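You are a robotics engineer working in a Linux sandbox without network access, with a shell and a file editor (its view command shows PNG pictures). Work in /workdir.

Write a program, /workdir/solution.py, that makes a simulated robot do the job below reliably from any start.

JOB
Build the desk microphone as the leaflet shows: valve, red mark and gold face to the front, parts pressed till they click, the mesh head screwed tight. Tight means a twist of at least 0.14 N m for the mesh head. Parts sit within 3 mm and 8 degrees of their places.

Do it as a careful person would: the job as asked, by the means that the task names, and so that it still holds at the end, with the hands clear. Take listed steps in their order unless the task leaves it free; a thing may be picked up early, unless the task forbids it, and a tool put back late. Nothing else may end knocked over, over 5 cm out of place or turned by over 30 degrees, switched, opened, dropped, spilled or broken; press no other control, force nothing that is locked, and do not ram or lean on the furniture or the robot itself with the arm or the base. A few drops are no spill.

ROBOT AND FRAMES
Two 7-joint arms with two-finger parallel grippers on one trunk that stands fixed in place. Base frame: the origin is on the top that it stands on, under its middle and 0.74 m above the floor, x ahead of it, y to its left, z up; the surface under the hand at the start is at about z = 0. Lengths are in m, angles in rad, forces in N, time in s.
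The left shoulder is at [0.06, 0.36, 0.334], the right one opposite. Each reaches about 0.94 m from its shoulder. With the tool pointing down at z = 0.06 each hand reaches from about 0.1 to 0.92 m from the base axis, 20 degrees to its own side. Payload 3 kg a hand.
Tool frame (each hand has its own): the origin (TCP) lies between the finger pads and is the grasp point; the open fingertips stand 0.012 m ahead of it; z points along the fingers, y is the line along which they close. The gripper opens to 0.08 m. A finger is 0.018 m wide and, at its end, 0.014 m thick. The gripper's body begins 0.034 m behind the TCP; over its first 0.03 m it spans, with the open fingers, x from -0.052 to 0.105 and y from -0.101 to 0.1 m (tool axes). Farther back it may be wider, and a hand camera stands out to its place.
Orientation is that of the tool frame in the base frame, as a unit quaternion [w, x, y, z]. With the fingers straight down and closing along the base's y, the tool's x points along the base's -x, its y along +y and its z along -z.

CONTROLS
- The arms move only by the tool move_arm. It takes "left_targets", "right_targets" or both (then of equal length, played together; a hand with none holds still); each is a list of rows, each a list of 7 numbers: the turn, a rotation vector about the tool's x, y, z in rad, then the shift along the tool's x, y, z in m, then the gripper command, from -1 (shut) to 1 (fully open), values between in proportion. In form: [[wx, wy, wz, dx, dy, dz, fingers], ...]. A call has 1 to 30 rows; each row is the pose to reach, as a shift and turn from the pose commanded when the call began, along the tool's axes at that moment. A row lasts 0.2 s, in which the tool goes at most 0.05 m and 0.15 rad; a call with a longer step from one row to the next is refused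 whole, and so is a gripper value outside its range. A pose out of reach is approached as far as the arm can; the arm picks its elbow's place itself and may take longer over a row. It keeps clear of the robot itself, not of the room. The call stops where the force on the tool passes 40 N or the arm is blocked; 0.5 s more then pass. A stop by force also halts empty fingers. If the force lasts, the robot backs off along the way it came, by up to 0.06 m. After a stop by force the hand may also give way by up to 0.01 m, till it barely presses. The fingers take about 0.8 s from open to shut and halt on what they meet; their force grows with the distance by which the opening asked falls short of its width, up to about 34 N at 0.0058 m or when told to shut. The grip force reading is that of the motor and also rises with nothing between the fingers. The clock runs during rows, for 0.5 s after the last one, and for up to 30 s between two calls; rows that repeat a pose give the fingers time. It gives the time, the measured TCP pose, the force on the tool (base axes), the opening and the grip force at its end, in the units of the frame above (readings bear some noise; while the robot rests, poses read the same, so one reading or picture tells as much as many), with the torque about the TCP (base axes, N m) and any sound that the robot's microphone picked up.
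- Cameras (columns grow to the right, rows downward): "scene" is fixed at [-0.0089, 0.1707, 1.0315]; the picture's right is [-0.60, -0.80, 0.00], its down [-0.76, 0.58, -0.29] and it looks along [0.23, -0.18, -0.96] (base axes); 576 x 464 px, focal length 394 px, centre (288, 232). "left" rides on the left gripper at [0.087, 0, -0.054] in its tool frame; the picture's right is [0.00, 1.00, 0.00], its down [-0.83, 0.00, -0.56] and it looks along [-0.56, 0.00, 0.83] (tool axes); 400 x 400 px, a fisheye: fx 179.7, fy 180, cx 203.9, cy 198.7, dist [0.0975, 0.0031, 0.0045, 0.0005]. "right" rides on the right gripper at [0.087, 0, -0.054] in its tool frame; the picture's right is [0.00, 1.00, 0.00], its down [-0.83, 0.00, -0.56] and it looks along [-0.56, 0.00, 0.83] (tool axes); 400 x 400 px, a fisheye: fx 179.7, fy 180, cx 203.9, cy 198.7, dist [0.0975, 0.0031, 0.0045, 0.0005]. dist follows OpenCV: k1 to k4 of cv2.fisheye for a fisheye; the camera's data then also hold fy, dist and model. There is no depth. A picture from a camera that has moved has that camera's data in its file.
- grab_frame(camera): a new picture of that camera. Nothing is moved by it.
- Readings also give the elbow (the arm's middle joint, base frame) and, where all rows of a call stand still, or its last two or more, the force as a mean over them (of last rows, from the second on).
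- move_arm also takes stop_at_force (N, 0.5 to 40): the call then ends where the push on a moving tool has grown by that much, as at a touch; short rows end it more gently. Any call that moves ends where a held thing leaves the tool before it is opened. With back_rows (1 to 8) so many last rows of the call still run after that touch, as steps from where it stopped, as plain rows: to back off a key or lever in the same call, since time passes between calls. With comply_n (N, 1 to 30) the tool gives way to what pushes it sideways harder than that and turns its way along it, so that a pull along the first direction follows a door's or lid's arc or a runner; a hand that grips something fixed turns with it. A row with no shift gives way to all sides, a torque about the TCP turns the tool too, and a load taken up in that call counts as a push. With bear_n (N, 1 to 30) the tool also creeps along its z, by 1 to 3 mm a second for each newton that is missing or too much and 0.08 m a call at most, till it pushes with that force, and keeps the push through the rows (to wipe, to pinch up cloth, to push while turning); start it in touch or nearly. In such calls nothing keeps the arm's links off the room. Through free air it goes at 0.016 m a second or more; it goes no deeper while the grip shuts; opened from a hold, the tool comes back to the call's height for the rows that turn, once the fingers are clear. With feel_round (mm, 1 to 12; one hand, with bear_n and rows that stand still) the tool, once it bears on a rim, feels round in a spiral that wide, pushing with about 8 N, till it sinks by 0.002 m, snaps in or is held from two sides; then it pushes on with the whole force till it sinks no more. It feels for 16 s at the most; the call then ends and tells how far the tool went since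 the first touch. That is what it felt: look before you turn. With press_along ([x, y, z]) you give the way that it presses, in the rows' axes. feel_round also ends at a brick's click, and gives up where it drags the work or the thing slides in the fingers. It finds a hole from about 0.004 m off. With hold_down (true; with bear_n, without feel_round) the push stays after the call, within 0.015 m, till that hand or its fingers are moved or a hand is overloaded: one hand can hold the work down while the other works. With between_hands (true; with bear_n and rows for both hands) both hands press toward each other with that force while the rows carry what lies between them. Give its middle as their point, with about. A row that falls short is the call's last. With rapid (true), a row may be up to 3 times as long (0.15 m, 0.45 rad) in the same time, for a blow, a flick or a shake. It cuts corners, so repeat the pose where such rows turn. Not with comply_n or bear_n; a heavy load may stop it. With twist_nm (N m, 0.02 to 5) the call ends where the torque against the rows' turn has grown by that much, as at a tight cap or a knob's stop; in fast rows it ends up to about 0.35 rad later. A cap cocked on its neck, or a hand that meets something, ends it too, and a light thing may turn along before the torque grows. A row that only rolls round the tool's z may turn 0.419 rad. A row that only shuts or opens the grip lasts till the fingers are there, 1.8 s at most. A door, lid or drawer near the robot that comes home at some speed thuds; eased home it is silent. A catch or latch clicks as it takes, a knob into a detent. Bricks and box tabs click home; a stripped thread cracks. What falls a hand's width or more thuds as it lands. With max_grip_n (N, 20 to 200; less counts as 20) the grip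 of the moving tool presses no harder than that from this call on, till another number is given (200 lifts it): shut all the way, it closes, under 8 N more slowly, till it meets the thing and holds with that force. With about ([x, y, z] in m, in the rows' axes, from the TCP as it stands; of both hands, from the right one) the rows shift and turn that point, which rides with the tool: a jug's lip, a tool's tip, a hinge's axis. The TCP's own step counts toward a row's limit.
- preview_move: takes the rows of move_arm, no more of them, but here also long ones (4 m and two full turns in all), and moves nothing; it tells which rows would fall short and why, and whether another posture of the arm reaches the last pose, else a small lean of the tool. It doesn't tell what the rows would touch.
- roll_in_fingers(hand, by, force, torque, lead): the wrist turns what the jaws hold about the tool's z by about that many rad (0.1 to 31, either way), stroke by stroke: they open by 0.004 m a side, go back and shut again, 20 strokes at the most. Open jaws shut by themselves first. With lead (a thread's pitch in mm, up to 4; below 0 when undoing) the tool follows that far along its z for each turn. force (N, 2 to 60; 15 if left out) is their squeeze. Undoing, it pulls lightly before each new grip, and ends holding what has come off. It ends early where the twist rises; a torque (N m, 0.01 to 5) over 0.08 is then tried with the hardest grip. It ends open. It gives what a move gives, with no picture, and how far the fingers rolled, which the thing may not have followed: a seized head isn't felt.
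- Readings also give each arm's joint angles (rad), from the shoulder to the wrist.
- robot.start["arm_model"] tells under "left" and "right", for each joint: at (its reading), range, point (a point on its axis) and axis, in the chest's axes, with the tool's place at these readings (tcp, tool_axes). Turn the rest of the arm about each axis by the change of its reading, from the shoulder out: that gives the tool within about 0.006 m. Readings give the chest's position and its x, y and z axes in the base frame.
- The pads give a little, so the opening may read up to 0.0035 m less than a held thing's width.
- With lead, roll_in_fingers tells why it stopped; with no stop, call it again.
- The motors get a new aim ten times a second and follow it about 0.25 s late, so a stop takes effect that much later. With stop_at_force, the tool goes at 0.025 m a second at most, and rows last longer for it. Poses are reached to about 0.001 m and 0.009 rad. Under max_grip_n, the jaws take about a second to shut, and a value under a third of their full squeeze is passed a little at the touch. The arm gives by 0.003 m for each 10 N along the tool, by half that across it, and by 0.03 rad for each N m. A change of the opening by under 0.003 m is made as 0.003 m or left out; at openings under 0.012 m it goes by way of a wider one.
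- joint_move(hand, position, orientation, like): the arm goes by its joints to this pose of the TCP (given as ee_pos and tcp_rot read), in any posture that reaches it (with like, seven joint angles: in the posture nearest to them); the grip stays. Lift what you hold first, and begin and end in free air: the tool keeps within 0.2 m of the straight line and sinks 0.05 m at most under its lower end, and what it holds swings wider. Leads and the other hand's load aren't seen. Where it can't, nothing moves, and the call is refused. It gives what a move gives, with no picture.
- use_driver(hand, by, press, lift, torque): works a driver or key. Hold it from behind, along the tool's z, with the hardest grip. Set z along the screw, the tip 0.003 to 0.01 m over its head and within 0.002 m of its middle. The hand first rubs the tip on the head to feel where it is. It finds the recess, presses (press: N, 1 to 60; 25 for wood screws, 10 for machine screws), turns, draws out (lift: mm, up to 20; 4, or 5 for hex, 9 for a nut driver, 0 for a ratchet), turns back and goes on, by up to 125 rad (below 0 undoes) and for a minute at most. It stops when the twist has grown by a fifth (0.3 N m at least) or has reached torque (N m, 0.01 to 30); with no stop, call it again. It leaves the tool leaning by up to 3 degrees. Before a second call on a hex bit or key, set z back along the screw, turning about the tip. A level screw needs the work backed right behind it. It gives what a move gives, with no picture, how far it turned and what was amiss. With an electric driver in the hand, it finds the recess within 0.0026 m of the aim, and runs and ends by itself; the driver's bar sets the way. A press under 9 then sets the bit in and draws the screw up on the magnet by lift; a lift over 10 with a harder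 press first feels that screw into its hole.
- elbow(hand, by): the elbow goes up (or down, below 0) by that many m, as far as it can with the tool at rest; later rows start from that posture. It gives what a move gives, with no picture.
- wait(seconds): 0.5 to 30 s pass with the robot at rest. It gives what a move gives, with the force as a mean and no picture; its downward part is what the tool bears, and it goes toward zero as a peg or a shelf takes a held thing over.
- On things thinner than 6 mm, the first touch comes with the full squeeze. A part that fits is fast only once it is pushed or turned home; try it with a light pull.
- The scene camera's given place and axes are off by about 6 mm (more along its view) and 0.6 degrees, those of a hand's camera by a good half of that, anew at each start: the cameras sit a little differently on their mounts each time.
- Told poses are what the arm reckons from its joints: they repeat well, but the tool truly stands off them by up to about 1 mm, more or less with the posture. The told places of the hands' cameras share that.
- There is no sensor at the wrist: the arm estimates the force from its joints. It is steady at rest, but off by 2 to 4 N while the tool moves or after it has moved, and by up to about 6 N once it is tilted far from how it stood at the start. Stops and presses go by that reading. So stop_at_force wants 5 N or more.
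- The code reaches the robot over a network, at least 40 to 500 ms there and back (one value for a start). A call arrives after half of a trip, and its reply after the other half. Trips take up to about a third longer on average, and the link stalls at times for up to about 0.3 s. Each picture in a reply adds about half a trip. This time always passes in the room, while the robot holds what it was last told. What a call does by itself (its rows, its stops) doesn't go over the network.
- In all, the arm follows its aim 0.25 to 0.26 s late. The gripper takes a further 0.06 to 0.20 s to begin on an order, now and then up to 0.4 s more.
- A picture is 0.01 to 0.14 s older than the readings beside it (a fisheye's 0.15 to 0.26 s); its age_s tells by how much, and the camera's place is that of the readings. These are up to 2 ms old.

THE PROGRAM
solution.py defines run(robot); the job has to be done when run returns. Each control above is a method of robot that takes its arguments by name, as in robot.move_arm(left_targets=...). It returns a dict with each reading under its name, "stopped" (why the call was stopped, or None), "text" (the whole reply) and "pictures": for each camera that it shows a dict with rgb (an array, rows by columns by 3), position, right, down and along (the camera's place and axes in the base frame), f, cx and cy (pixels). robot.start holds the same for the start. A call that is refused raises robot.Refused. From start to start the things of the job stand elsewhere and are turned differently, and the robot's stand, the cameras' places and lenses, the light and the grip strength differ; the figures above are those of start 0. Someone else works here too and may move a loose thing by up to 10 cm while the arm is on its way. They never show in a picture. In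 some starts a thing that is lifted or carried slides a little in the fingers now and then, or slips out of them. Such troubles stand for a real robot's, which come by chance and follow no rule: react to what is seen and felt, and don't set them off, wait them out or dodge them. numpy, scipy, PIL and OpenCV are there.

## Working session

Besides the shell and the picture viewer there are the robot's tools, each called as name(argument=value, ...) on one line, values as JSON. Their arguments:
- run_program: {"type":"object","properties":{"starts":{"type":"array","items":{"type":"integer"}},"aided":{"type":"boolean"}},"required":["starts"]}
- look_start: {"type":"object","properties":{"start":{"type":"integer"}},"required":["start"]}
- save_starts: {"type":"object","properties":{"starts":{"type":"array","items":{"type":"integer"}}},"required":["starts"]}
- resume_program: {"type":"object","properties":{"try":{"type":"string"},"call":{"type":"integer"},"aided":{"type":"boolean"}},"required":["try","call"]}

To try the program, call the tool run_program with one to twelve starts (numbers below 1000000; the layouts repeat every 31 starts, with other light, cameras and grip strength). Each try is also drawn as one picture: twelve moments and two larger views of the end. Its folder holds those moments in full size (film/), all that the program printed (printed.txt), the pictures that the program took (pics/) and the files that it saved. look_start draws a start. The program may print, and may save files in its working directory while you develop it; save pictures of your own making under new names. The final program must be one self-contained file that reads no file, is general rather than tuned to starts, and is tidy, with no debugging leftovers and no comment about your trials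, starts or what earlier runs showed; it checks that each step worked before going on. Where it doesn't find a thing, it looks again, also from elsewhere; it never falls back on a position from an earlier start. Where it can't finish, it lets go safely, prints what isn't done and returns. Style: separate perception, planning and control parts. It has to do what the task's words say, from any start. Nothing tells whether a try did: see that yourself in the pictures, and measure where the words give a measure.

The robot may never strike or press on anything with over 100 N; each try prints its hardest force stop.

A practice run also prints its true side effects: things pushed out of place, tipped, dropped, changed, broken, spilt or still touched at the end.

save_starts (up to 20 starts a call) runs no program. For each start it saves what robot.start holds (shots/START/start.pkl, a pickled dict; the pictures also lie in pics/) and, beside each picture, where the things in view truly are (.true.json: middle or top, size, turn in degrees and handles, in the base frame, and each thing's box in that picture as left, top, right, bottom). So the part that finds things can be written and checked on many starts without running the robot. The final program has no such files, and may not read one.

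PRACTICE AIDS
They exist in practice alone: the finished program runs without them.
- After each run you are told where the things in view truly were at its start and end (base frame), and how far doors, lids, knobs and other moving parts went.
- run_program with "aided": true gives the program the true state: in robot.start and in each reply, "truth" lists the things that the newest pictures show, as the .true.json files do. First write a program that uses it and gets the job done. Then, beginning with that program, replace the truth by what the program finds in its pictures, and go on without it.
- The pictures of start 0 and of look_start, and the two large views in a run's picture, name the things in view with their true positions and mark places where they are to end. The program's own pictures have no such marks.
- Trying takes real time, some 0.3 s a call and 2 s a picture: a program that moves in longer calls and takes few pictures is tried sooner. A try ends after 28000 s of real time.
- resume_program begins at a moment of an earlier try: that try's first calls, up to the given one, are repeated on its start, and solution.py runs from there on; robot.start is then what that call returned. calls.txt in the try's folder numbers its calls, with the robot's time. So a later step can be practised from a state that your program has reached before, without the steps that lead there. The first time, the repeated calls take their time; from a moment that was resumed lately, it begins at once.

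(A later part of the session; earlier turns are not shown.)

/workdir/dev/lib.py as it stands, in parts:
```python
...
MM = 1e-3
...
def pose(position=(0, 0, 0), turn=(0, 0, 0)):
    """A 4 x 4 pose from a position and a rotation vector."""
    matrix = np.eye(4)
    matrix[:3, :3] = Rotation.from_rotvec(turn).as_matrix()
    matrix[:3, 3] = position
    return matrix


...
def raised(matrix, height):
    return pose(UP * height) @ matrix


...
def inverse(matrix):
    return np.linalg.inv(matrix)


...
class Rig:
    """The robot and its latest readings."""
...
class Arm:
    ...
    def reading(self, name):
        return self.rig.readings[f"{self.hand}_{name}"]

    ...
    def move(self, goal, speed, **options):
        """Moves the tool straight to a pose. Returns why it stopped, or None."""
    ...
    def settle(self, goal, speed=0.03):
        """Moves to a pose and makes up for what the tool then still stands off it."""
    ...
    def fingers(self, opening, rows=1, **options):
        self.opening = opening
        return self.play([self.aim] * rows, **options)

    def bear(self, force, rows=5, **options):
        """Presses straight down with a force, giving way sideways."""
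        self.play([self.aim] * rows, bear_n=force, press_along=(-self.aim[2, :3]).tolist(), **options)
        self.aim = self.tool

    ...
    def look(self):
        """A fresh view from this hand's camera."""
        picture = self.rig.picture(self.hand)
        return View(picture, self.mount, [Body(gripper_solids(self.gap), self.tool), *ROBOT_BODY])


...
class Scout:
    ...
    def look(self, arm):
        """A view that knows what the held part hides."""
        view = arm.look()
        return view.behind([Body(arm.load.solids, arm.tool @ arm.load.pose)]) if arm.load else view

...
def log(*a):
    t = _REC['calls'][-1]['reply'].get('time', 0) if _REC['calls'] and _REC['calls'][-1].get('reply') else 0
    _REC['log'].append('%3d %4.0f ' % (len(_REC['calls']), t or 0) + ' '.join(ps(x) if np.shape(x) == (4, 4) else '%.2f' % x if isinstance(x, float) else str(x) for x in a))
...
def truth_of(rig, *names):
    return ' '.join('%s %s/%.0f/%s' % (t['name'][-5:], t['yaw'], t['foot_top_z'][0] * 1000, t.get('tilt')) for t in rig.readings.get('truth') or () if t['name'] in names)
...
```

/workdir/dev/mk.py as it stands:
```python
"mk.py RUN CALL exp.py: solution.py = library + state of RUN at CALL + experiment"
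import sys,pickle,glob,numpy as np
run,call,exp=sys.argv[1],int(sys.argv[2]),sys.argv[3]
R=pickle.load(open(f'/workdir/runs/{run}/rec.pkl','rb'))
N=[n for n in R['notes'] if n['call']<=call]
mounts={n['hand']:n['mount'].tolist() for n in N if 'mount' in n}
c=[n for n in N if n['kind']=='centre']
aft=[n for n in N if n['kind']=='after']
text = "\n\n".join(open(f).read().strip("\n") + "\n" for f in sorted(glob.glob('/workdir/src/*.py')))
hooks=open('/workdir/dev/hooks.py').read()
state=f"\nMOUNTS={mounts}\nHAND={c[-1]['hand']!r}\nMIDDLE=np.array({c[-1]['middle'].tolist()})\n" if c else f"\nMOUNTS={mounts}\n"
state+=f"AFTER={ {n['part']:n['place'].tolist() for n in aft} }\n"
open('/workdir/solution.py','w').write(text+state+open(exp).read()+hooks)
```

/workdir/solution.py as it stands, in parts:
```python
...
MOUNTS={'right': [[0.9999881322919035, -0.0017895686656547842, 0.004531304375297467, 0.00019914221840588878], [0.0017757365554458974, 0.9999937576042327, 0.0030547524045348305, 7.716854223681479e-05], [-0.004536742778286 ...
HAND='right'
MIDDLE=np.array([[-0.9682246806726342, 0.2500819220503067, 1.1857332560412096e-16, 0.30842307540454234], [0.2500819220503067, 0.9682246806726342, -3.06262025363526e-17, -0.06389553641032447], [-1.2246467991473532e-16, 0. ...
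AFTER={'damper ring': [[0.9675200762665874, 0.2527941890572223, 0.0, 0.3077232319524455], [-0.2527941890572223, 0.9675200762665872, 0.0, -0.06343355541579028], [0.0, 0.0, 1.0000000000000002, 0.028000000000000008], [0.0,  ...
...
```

```bash
cd /workdir; tail -3 runs/049_start103/calls.txt; tail -2 runs/046_start103/calls.txt; cat > dev/x5.py <<'E'
def run(robot):
    rig=Rig(robot); rig.latched=-1; a=rig.arms[HAND]; a.mount=np.array(MOUNTS[HAND]); a.opening=0.062
    seat=np.array(AFTER['mesh head']); M=MIDDLE.copy(); M[:2,3]=(seat@pose((0.0002,0.0003,0)))[:2,3]
    def rep(tag): log(tag,((inverse(seat)@a.tool)[:3,3]*1000).round(1),(seat[:3,:3].T@a.reading('wrist_force')).round(1),'F',a.reading('finger_force'),truth_of(rig,'head plate','mesh head'))
    a.fingers(0.066); a.settle(M); a.look(); rep('pre')
    a.fingers(0.0515,rows=3); rep('grip')
    for ang in (0.07,-0.07,0): a.move(M@pose(turn=(0,0,ang)),0.02); rep('turn %s'%ang)
    a.fingers(0.062,rows=3); rep('open')
    if rig.latched>=0: return
    a.settle(M); a.fingers(0); rep('firm')
    for f in (5,11,15,18,21,24):
        a.bear(f); rep('bear %d'%f)
        if rig.latched>=0: break
    a.fingers(0.062,rows=3); rep('open')
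    if rig.latched>=0: return
    a.settle(M); a.fingers(0); a.move(raised(M,0.004),0.02); rep('lifted'); a.move(raised(M,0.001),0.02)
    for f in (5,11,15,18,21,24):
        a.bear(f); rep('bear %d'%f)
        if rig.latched>=0: break
    a.fingers(0.062,rows=3); rep('open')
E
python dev/mk.py 045_start103 419 dev/x5.py
```

```text
465 574.5 s move_arm
466 575.8 s move_arm
467 577.2 s move_arm
458 571.8 s move_arm
459 572.8 s move_arm
```

resume_program(try="049_start103", call=467, aided=true)

```text
start 103: the program ran to its end; ended at 623 s after 32 calls; force stops 0; side effects: none; picture: runs/050_start103/film.png
truly, at the start (base frame, m): microphone foot middle [0.297, -0.06, 0.025], turned -105.0 degrees; damper ring middle [0.122, 0.039, 0.005], turned -118.0 degrees; green amplifier board middle [0.32, -0.21, 0.036], turned -90.0 degrees; body sleeve middle [0.137, 0.142, 0.035], turned -86.0 degrees; transformer can middle [0.386, 0.083, 0.016], turned -96.0 degrees; microphone frame middle [0.19, -0.214, 0.041], turned -88.0 degrees; glass valve middle [0.315, -0.275, 0.038], turned -90.0 degrees; head plate middle [0.206, -0.296, 0.011], turned -87.0 degrees; gold capsule middle [0.315, -0.33, 0.037], turned -90.0 degrees; mesh head middle [0.234, 0.216, 0.032], turned -104.0 degrees; cream knob middle [0.408, 0.129, 0.009], turned -83.0 degrees; cream knob middle [0.332, 0.241, 0.009], turned -61.0 degrees; pop screen middle [0.315, -0.405, 0.091], turned -90.0 degrees; microphone leaflet middle [0.571, -0.024, 0.133], turned -84.0 degrees
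truly, at the end (base frame, m): microphone foot middle [0.297, -0.06, 0.025], turned -105.0 degrees; damper ring middle [0.31, -0.063, 0.033], turned -133.0 degrees; body sleeve middle [0.308, -0.063, 0.091], turned -129.0 degrees; transformer can middle [0.348, -0.018, 0.045], turned -111.0 degrees; microphone frame middle [0.309, -0.063, 0.079], turned -105.0 degrees; head plate middle [0.309, -0.063, 0.132], turned -104.0 degrees; mesh head middle [0.309, -0.063, 0.171], turned -116.0 degrees; cream knob middle [0.408, 0.129, 0.009], turned -83.0 degrees; cream knob middle [0.332, 0.241, 0.009], turned -61.0 degrees; pop screen middle [0.315, -0.405, 0.091], turned -90.0 degrees; microphone leaflet middle [0.571, -0.024, 0.133], turned -84.0 degrees
```

```bash
cd /workdir; dev/L 050_start103 300 | cut -d' ' -f3- | sed 's/plate //'
```

```text
0 pre [-0.1 0.1 34.8] [0.9 0. -0.8] F 0.10 -105.0/120/1 head -118.0/138/1
587 grip [-0.1 0.2 34.8] [0.9 0.1 -0.8] F 6.20 -105.0/120/1 head -118.0/138/1
588 turn 0.07 [-0.2 0.6 34.9] [1.4 0.4 -0.4] F 6.10 -108.0/120/1 head -122.0/138/1
590 turn -0.07 [-0.3 0.4 34.9] [0.2 0.1 0.2] F 6.00 -101.0/120/0 head -114.0/138/0
590 turn 0 [-0.5 0.5 34.9] [-0. 0.1 0.3] F 6.30 -104.0/120/0 head -118.0/138/0
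592 open [-0.5 0.4 34.9] [0.4 0.2 0.] F 0.10 -104.0/120/1 head -118.0/138/1
595 firm [0.6 0.3 34.7] [0.3 0.3 0.] F 33.20 -104.0/120/1 head -118.0/138/1
596 bear 5 [0.6 0.4 34.6] [-0.6 -1.2 5.6] F 33.10 -104.0/120/1 head -118.0/138/1
598 bear 11 [0.8 0.6 34.6] [-1.6 -3.7 11.6] F 32.80 -104.0/120/1 head -118.0/138/1
600 bear 15 [1.1 0.7 34.7] [-2.2 -4.9 14.4] F 33.10 -104.0/120/0 head -118.0/138/0
601 bear 18 [0.9 0.7 34.7] [-0.6 -7.1 17.5] F 33.30 -104.0/120/1 head -118.0/138/1
603 bear 21 [1.2 0.7 34.6] [-0.2 -5.1 18.8] F 32.50 -104.0/120/0 head -118.0/138/0
604 bear 24 [1.2 0.9 33.5] [-2.2 -10.5 25.8] F 32.30 -104.0/120/1 head -116.0/138/1
606 open [1.9 0.7 34.8] [-1.2 -0. -0.7] F 0.10 -104.0/121/0 head -117.0/140/0
611 lifted [-0.5 0. 34.1] [0.4 0.2 -2.5] F 33.30 -104.0/124/0 head -117.0/142/0
613 bear 5 [0.1 0.6 31.3] [-0.6 -1.4 5.2] F 32.70 -104.0/121/0 head -117.0/139/0
614 bear 11 [0.1 0.5 31.2] [-1. -1.4 10.2] F 32.40 -104.0/121/0 head -117.0/139/0
616 bear 15 [0.3 0.7 31.1] [-1.5 -2.3 13.2] F 32.80 -104.0/121/0 head -117.0/139/0
618 bear 18 [0.3 0.8 30.9] [-1.8 -3.9 18.3] F 32.30 -104.0/121/0 head -116.0/139/0
619 bear 21 [0.1 0.9 29.2] [-2.1 -5.8 22.9] F 32.40 -104.0/120/0 head -116.0/138/0
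621 bear 24 [0.1 0.9 29.1] [-2. -5.8 23.2] F 32.40 -104.0/120/0 head -116.0/138/0
623 open [0.2 0.6 30.3] [0.7 -1.2 -0.2] F 0.20 -104.0/121/0 head -116.0/140/0
623 real 55 s, cpu 1 s
```

```bash
cd /workdir; tail -1 runs/050_start103/calls.txt; cat > dev/x6.py <<'E'
def run(robot):
    rig=Rig(robot); rig.latched=-1; a=rig.arms[HAND]; a.mount=np.array(MOUNTS[HAND]); a.opening=0.062
    seat=np.array(AFTER['mesh head']); M=MIDDLE.copy(); M[:2,3]=(seat@pose((0.0002,0.0003,0)))[:2,3]
    def rep(tag): log(tag,((inverse(seat)@a.tool)[:3,3]*1000).round(1),(seat[:3,:3].T@a.reading('wrist_force')).round(1),'F',a.reading('finger_force'),truth_of(rig,'head plate','mesh head'))
    a.fingers(0.066); a.settle(M); a.look(); rep('pre')
    for lift in (0.002,0.009,0.025):
        a.settle(M); a.fingers(0); a.move(raised(M,lift),0.02); rig.call('wait',seconds=1); rep('lifted'); a.move(raised(M,-0.003),0.01,stop_at_force=6); rep('down')
        for f in (11,15,18,21,24,28):
            a.bear(f,comply_n=3); rep('bear %d'%f)
            if rig.latched>=0: break
        a.fingers(0.062,rows=3); rep('open')
        if rig.latched>=0: return
E
python dev/mk.py 045_start103 419 dev/x6.py
```

```text
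499 622.9 s move_arm
```

resume_program(try="050_start103", call=499, aided=true)

```text
start 103: the program ran to its end; ended at 687 s after 44 calls; force stops 0; side effects: none; picture: runs/051_start103/film.png
truly, at the start (base frame, m): microphone foot middle [0.297, -0.06, 0.025], turned -105.0 degrees; damper ring middle [0.122, 0.039, 0.005], turned -118.0 degrees; green amplifier board middle [0.32, -0.21, 0.036], turned -90.0 degrees; body sleeve middle [0.137, 0.142, 0.035], turned -86.0 degrees; transformer can middle [0.386, 0.083, 0.016], turned -96.0 degrees; microphone frame middle [0.19, -0.214, 0.041], turned -88.0 degrees; glass valve middle [0.315, -0.275, 0.038], turned -90.0 degrees; head plate middle [0.206, -0.296, 0.011], turned -87.0 degrees; gold capsule middle [0.315, -0.33, 0.037], turned -90.0 degrees; mesh head middle [0.234, 0.216, 0.032], turned -104.0 degrees; cream knob middle [0.408, 0.129, 0.009], turned -83.0 degrees; cream knob middle [0.332, 0.241, 0.009], turned -61.0 degrees; pop screen middle [0.315, -0.405, 0.091], turned -90.0 degrees; microphone leaflet middle [0.571, -0.024, 0.133], turned -84.0 degrees
truly, at the end (base frame, m): microphone foot middle [0.297, -0.06, 0.025], turned -105.0 degrees; damper ring middle [0.31, -0.063, 0.033], turned -133.0 degrees; body sleeve middle [0.308, -0.063, 0.091], turned -129.0 degrees; transformer can middle [0.348, -0.018, 0.045], turned -111.0 degrees; microphone frame middle [0.309, -0.063, 0.079], turned -105.0 degrees; head plate middle [0.309, -0.063, 0.132], turned -104.0 degrees; mesh head middle [0.309, -0.063, 0.171], turned -115.0 degrees; cream knob middle [0.408, 0.129, 0.009], turned -83.0 degrees; cream knob middle [0.332, 0.241, 0.009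], turned -61.0 degrees; pop screen middle [0.315, -0.405, 0.091], turned -90.0 degrees; microphone leaflet middle [0.571, -0.024, 0.133], turned -84.0 degrees
```

```bash
cd /workdir; dev/L 051_start103 300 | cut -d' ' -f3- | sed 's/plate //'
```

```text
0 pre [0. -0.4 30.1] [0.4 -0.3 -0.1] F 0.00 -104.0/121/0 head -116.0/140/0
632 lifted [-0. -0.2 34.7] [0.4 0.4 -2.8] F 33.40 -104.0/123/0 head -116.0/141/0
634 ~ move_arm STOP 3 (right hand): 
634 down [0.1 -0.1 33.1] [0.2 -0.1 0.3] F 33.00 -104.0/121/0 head -116.0/139/0
635 bear 11 [0.3 0.4 32.9] [-0.8 -1. 10.6] F 33.00 -104.0/121/0 head -116.0/139/0
637 bear 15 [0.4 0.5 32.8] [-1.5 -2.6 16.] F 33.20 -104.0/121/0 head -116.0/139/0
638 bear 18 [0.3 0.6 33.1] [-0.8 -1. 18.3] F 33.00 -104.0/121/0 head -116.0/139/0
640 bear 21 [0.1 0.3 31.6] [-0.8 -1.1 19.5] F 32.80 -104.0/120/0 head -116.0/138/0
641 bear 24 [0.1 0.4 31.6] [-1.8 -3.4 25.5] F 33.00 -104.0/120/0 head -116.0/138/0
643 bear 28 [0.1 0.4 31.5] [-2. -6.4 30.6] F 32.80 -104.0/120/0 head -116.0/138/0
645 open [0. 0.4 31.5] [1.3 -0.1 -0.3] F 0.00 -104.0/121/0 head -116.0/140/0
650 lifted [-1.1 -1.2 37.9] [-1.6 -0.8 -2.3] F 33.10 -104.0/130/1 head -115.0/148/1
652 ~ move_arm STOP 7 (right hand): 
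652 down [-1.1 -0.5 29.2] [-0.1 1. 1.] F 32.80 -104.0/121/1 head -115.0/139/1
654 bear 11 [-1. -0.4 28.8] [-0.8 -0.1 11.3] F 33.00 -104.0/121/1 head -115.0/139/1
656 bear 15 [-0.8 -0.1 28.8] [-0.7 -0.1 11.7] F 32.80 -104.0/121/1 head -115.0/139/1
657 bear 18 [-0.7 0.3 28.8] [-1.8 -1.7 17.1] F 32.50 -104.0/121/1 head -115.0/139/1
659 bear 21 [-0.8 0.2 28.5] [-2. -1.3 18.6] F 33.30 -104.0/120/1 head -115.0/139/1
660 bear 24 [-1.1 0.5 27.2] [-1.7 -0.2 21.] F 32.30 -104.0/120/0 head -115.0/138/0
662 bear 28 [-1.1 0.5 27.2] [-1.7 -1.5 24.6] F 32.70 -104.0/120/0 head -115.0/138/0
664 open [-1. 0.4 28.6] [0.3 0.3 -0.8] F 0.20 -104.0/121/0 head -115.0/140/0
671 lifted [-0.2 -1. 55.2] [-0.1 -0.3 -2.3] F 32.90 -104.0/146/1 head -115.0/164/1
675 ~ move_arm STOP 14 (right hand): 
675 down [0.1 -1. 30.2] [-1. 0.4 1.7] F 32.50 -104.0/121/1 head -115.0/139/1
676 bear 11 [0.1 -0.8 29.7] [-0.9 0.3 8.6] F 32.90 -104.0/121/1 head -115.0/139/1
678 bear 15 [0.2 -0.3 29.1] [-1.6 -0.2 13.1] F 32.30 -104.0/121/1 head -115.0/139/1
679 bear 18 [0.3 0. 29.] [-2.4 -1.6 16.4] F 32.60 -104.0/121/1 head -115.0/139/1
681 bear 21 [0.2 0.2 27.8] [-2. -1.5 19.3] F 32.50 -104.0/120/0 head -115.0/138/0
682 bear 24 [0.3 0.2 27.8] [-2.5 -2.6 22.3] F 32.70 -104.0/120/0 head -115.0/138/0
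684 bear 28 [0.2 0.2 27.7] [-2.5 -2.1 26.8] F 32.90 -104.0/120/0 head -115.0/138/0
687 open [0. 0.4 29.1] [-0.2 -0.1 0.] F 0.00 -104.0/121/0 head -115.0/140/0
687 real 69 s, cpu 1 s
```

```bash
cd /workdir; sed -n 390,399p runs/045_start102/calls.txt; python dev/mk.py 045_start102 395 dev/x6.py
```

```text
390 523.7 s joint_move
391 524.7 s joint_move
392 525.9 s joint_move
393 526.9 s joint_move
394 528.3 s move_arm
395 530.0 s wait
396 531.0 s move_arm
397 532.2 s move_arm
398 534.8 s joint_move
399 537.2 s joint_move
```

resume_program(try="045_start102", call=395, aided=true)

```text
start 102: the program ran to its end; ended at 598 s after 44 calls; force stops 0; side effects: none; picture: runs/052_start102/film.png
truly, at the start (base frame, m): microphone foot middle [0.248, -0.082, 0.025], turned -92.0 degrees; damper ring middle [0.221, 0.07, 0.005], turned -89.0 degrees; green amplifier board middle [0.32, -0.21, 0.036], turned -90.0 degrees; body sleeve middle [0.332, 0.309, 0.035], turned -115.0 degrees; transformer can middle [0.285, 0.079, 0.016], turned -106.0 degrees; microphone frame middle [0.128, -0.164, 0.041], turned -103.0 degrees; glass valve middle [0.315, -0.275, 0.038], turned -90.0 degrees; head plate middle [0.252, -0.234, 0.011], turned -62.0 degrees; gold capsule middle [0.315, -0.33, 0.037], turned -90.0 degrees; mesh head middle [0.144, 0.108, 0.032], turned -118.0 degrees; cream knob middle [0.297, 0.129, 0.009], turned -79.0 degrees; pop screen middle [0.315, -0.405, 0.091], turned -90.0 degrees; microphone leaflet middle [0.563, 0.107, 0.133], turned -86.0 degrees
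truly, at the end (base frame, m): microphone foot middle [0.248, -0.082, 0.025], turned -92.0 degrees; damper ring middle [0.26, -0.082, 0.033], turned -61.0 degrees; body sleeve middle [0.26, -0.081, 0.091], turned -133.0 degrees; transformer can middle [0.287, -0.029, 0.045], turned -107.0 degrees; microphone frame middle [0.26, -0.082, 0.079], turned -91.0 degrees; head plate middle [0.26, -0.082, 0.132], turned -87.0 degrees; mesh head middle [0.26, -0.082, 0.172], turned 32.0 degrees; cream knob middle [0.297, 0.129, 0.009], turned -79.0 degrees; cream knob middle [0.243, 0.221, 0.009], turned -117.0 degrees; pop screen middle [0.315, -0.405, 0.091], turned -90.0 degrees; microphone leaflet middle [0.563, 0.107, 0.133], turned -86.0 degrees
```

```bash
cd /workdir; dev/L 052_start102 300 | cut -d' ' -f3- | sed 's/plate //'
```

```text
0 pre [-0.1 -0.2 34.9] [0.1 -0.5 0.4] F 0.00 -88.0/121/0 head 28.0/140/0
541 lifted [0.1 0.3 36.4] [-0.1 -0.2 -0.6] F 26.90 -88.0/122/1 head 29.0/141/1
542 ~ move_arm STOP 3 (left hand): 
542 down [-0. 0. 35.] [-1. 0.2 2.8] F 27.10 -88.0/121/1 head 29.0/140/1
544 bear 11 [0.7 0.3 34.7] [-2.3 -0.3 10.5] F 27.00 -88.0/121/1 head 29.0/140/1
545 bear 15 [0.8 0.1 34.5] [-1.6 0.8 15.9] F 26.80 -88.0/121/1 head 29.0/139/1
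547 bear 18 [1. -0.2 34.2] [-2.5 1.6 19.5] F 27.50 -87.0/121/1 head 29.0/139/1
549 bear 21 [1.2 -0.9 32.8] [-3.9 -0.4 22.7] F 27.50 -87.0/120/0 head 30.0/139/0
550 bear 24 [1.2 -1. 32.7] [-1.9 -0.5 22.1] F 27.20 -87.0/120/0 head 30.0/139/0
552 bear 28 [1.5 -0.8 30.3] [-3.2 0.3 24.8] F 26.10 -87.0/120/0 head 32.0/139/0
554 open [1. -0.9 31.8] [-0.3 0.3 0.8] F 0.10 -87.0/121/0 head 32.0/140/0
560 lifted [-1.2 1.3 39.6] [0.1 0.7 -1.4] F 26.60 -87.0/129/1 head 32.0/148/1
563 ~ move_arm STOP 7 (left hand): 
563 down [-0.6 0.8 31.6] [0. 0. -0.1] F 26.80 -87.0/121/1 head 32.0/140/1
564 bear 11 [-0.6 0.6 31.1] [-1.7 -0.6 9.2] F 27.10 -87.0/121/1 head 32.0/139/1
566 bear 15 [-0.5 0. 30.7] [-1.5 -0.6 12.9] F 26.50 -87.0/121/1 head 32.0/140/1
568 bear 18 [-0.4 -0.2 30.4] [-3.2 0. 19.3] F 26.80 -87.0/121/1 head 32.0/139/1
569 bear 21 [-0.4 -0.7 28.9] [-1.5 -0.6 16.3] F 26.10 -87.0/120/0 head 32.0/139/0
571 bear 24 [-0.4 -0.8 28.8] [-3.1 1.1 22.9] F 26.50 -87.0/120/0 head 32.0/139/0
572 bear 28 [-0.4 -0.8 28.8] [-1.1 1.6 25.7] F 26.00 -87.0/120/0 head 32.0/139/0
575 open [-0.3 -0.8 30.3] [0.3 0.7 1.2] F 0.10 -87.0/121/0 head 32.0/140/0
582 lifted [-0.2 2.2 55.6] [0.1 1. -0.3] F 27.30 -87.0/145/2 head 32.0/164/2
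586 ~ move_arm STOP 14 (left hand): 
586 down [-0.1 0.9 31.1] [0.2 -0.7 2.] F 26.70 -87.0/121/2 head 32.0/139/2
587 bear 11 [-0. 1.1 30.4] [-0.2 -1.1 9.3] F 27.30 -87.0/120/2 head 32.0/139/2
589 bear 15 [0.1 0.3 29.6] [-1.2 -2.8 12.1] F 26.90 -87.0/121/1 head 32.0/139/1
591 bear 18 [0.2 0.2 29.5] [-2.2 -1.7 16.2] F 26.10 -87.0/120/1 head 32.0/139/1
592 bear 21 [-0. -0.2 28.4] [-1.6 -1.1 19.5] F 26.30 -87.0/120/0 head 32.0/139/0
594 bear 24 [-0. -0.2 28.3] [-2.3 0.1 23.2] F 26.70 -87.0/120/0 head 32.0/139/0
596 bear 28 [-0.1 -0.2 28.3] [-0.6 0.3 25.8] F 26.40 -87.0/120/0 head 32.0/139/0
598 open [-0.1 -0.6 29.7] [0.5 0.4 1.3] F 0.00 -87.0/121/0 head 32.0/140/0
598 real 70 s, cpu 1 s
```

```bash
cd /workdir; cat > dev/x7.py <<'E'
def run(robot):
    rig=Rig(robot); rig.latched=0; a=rig.arms[HAND]; a.mount=np.array(MOUNTS[HAND]); a.opening=0.062
    seat=np.array(AFTER['mesh head']); M=MIDDLE.copy(); M[:2,3]=(seat@pose((0.0002,0.0003,0)))[:2,3]
    def rep(tag): log(tag,((inverse(seat)@a.tool)[:3,3]*1000).round(1),(seat[:3,:3].T@a.reading('wrist_force')).round(1),'F',a.reading('finger_force'),'gap %.1f'%(a.gap*1000),truth_of(rig,'head plate','mesh head'))
    top=raised(M,0.044)
    for w in (20,30,36,42,46,49,51,52):
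        a.move(top,0.05); a.fingers(0.062); a.fingers(w*MM); a.settle(top)
        a.move(raised(M,0.005),0.008,stop_at_force=5); rep('w %d'%w)
        if rig.latched<0: return
E
python dev/mk.py 045_start103 419 dev/x7.py
```

```text
(no output)
```

resume_program(try="045_start103", call=419, aided=true)

```text
start 103: the program ran to its end; ended at 579 s after 42 calls; force stops 0; side effects: vm basket is still touched; picture: runs/053_start103/film.png
truly, at the start (base frame, m): microphone foot middle [0.297, -0.06, 0.025], turned -105.0 degrees; damper ring middle [0.122, 0.039, 0.005], turned -118.0 degrees; green amplifier board middle [0.32, -0.21, 0.036], turned -90.0 degrees; body sleeve middle [0.137, 0.142, 0.035], turned -86.0 degrees; transformer can middle [0.386, 0.083, 0.016], turned -96.0 degrees; microphone frame middle [0.19, -0.214, 0.041], turned -88.0 degrees; glass valve middle [0.315, -0.275, 0.038], turned -90.0 degrees; head plate middle [0.206, -0.296, 0.011], turned -87.0 degrees; gold capsule middle [0.315, -0.33, 0.037], turned -90.0 degrees; mesh head middle [0.234, 0.216, 0.032], turned -104.0 degrees; cream knob middle [0.408, 0.129, 0.009], turned -83.0 degrees; cream knob middle [0.332, 0.241, 0.009], turned -61.0 degrees; pop screen middle [0.315, -0.405, 0.091], turned -90.0 degrees; microphone leaflet middle [0.571, -0.024, 0.133], turned -84.0 degrees
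truly, at the end (base frame, m): microphone foot middle [0.297, -0.06, 0.025], turned -105.0 degrees; damper ring middle [0.309, -0.063, 0.033], turned -133.0 degrees; body sleeve middle [0.309, -0.063, 0.091], turned -130.0 degrees; transformer can middle [0.348, -0.018, 0.045], turned -111.0 degrees; microphone frame middle [0.309, -0.063, 0.079], turned -105.0 degrees; head plate middle [0.309, -0.063, 0.131], turned -106.0 degrees; mesh head middle [0.309, -0.063, 0.17], turned -119.0 degrees; cream knob middle [0.408, 0.129, 0.009], turned -83.0 degrees; cream knob middle [0.332, 0.241, 0.009], turned -61.0 degrees; pop screen middle [0.315, -0.405, 0.091], turned -90.0 degrees; microphone leaflet middle [0.571, -0.024, 0.133], turned -84.0 degrees
```

```bash
cd /workdir; dev/L 053_start103 300 | cut -d' ' -f3- | sed 's/plate //'
```

```text
536 ~ move_arm STOP 5 (right hand): 
536 w 20 [0.7 -0.4 73.7] [-0.5 0.4 0.6] F 0.10 gap 20.1 -106.0/120/0 head -119.0/138/0
542 ~ move_arm STOP 6 (right hand): 
542 w 30 [0.4 0.4 73.5] [-0.8 0.5 1.5] F 0.00 gap 30.1 -106.0/120/0 head -119.0/138/0
548 ~ move_arm STOP 6 (right hand): 
548 w 36 [0.3 0.4 72.] [0.2 0.3 1.1] F 0.00 gap 36.2 -106.0/120/0 head -119.0/138/0
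554 ~ move_arm STOP 7 (right hand): 
554 w 42 [0.2 0.3 70.6] [0.1 -0.1 1.2] F 0.10 gap 42.1 -106.0/120/0 head -119.0/138/0
559 ~ move_arm STOP 8 (right hand): 
559 w 46 [0.4 0.8 69.7] [-0. -0.3 0.7] F 0.00 gap 46.0 -106.0/120/0 head -119.0/138/0
565 ~ move_arm STOP 9 (right hand): 
565 w 49 [0.2 0.2 66.8] [-0.5 0.1 2.2] F 0.80 gap 49.3 -106.0/120/0 head -119.0/138/0
571 ~ move_arm STOP 11 (right hand): 
571 w 51 [0. 0.3 65.1] [-0.8 0.1 1.9] F 1.20 gap 51.4 -106.0/120/0 head -119.0/138/0
578 ~ move_arm STOP 11 (right hand): 
578 w 52 [0.1 0.4 64.6] [-0.6 -0.7 1.2] F 0.20 gap 52.2 -106.0/120/0 head -119.0/138/0
578 real 24 s, cpu 1 s
```

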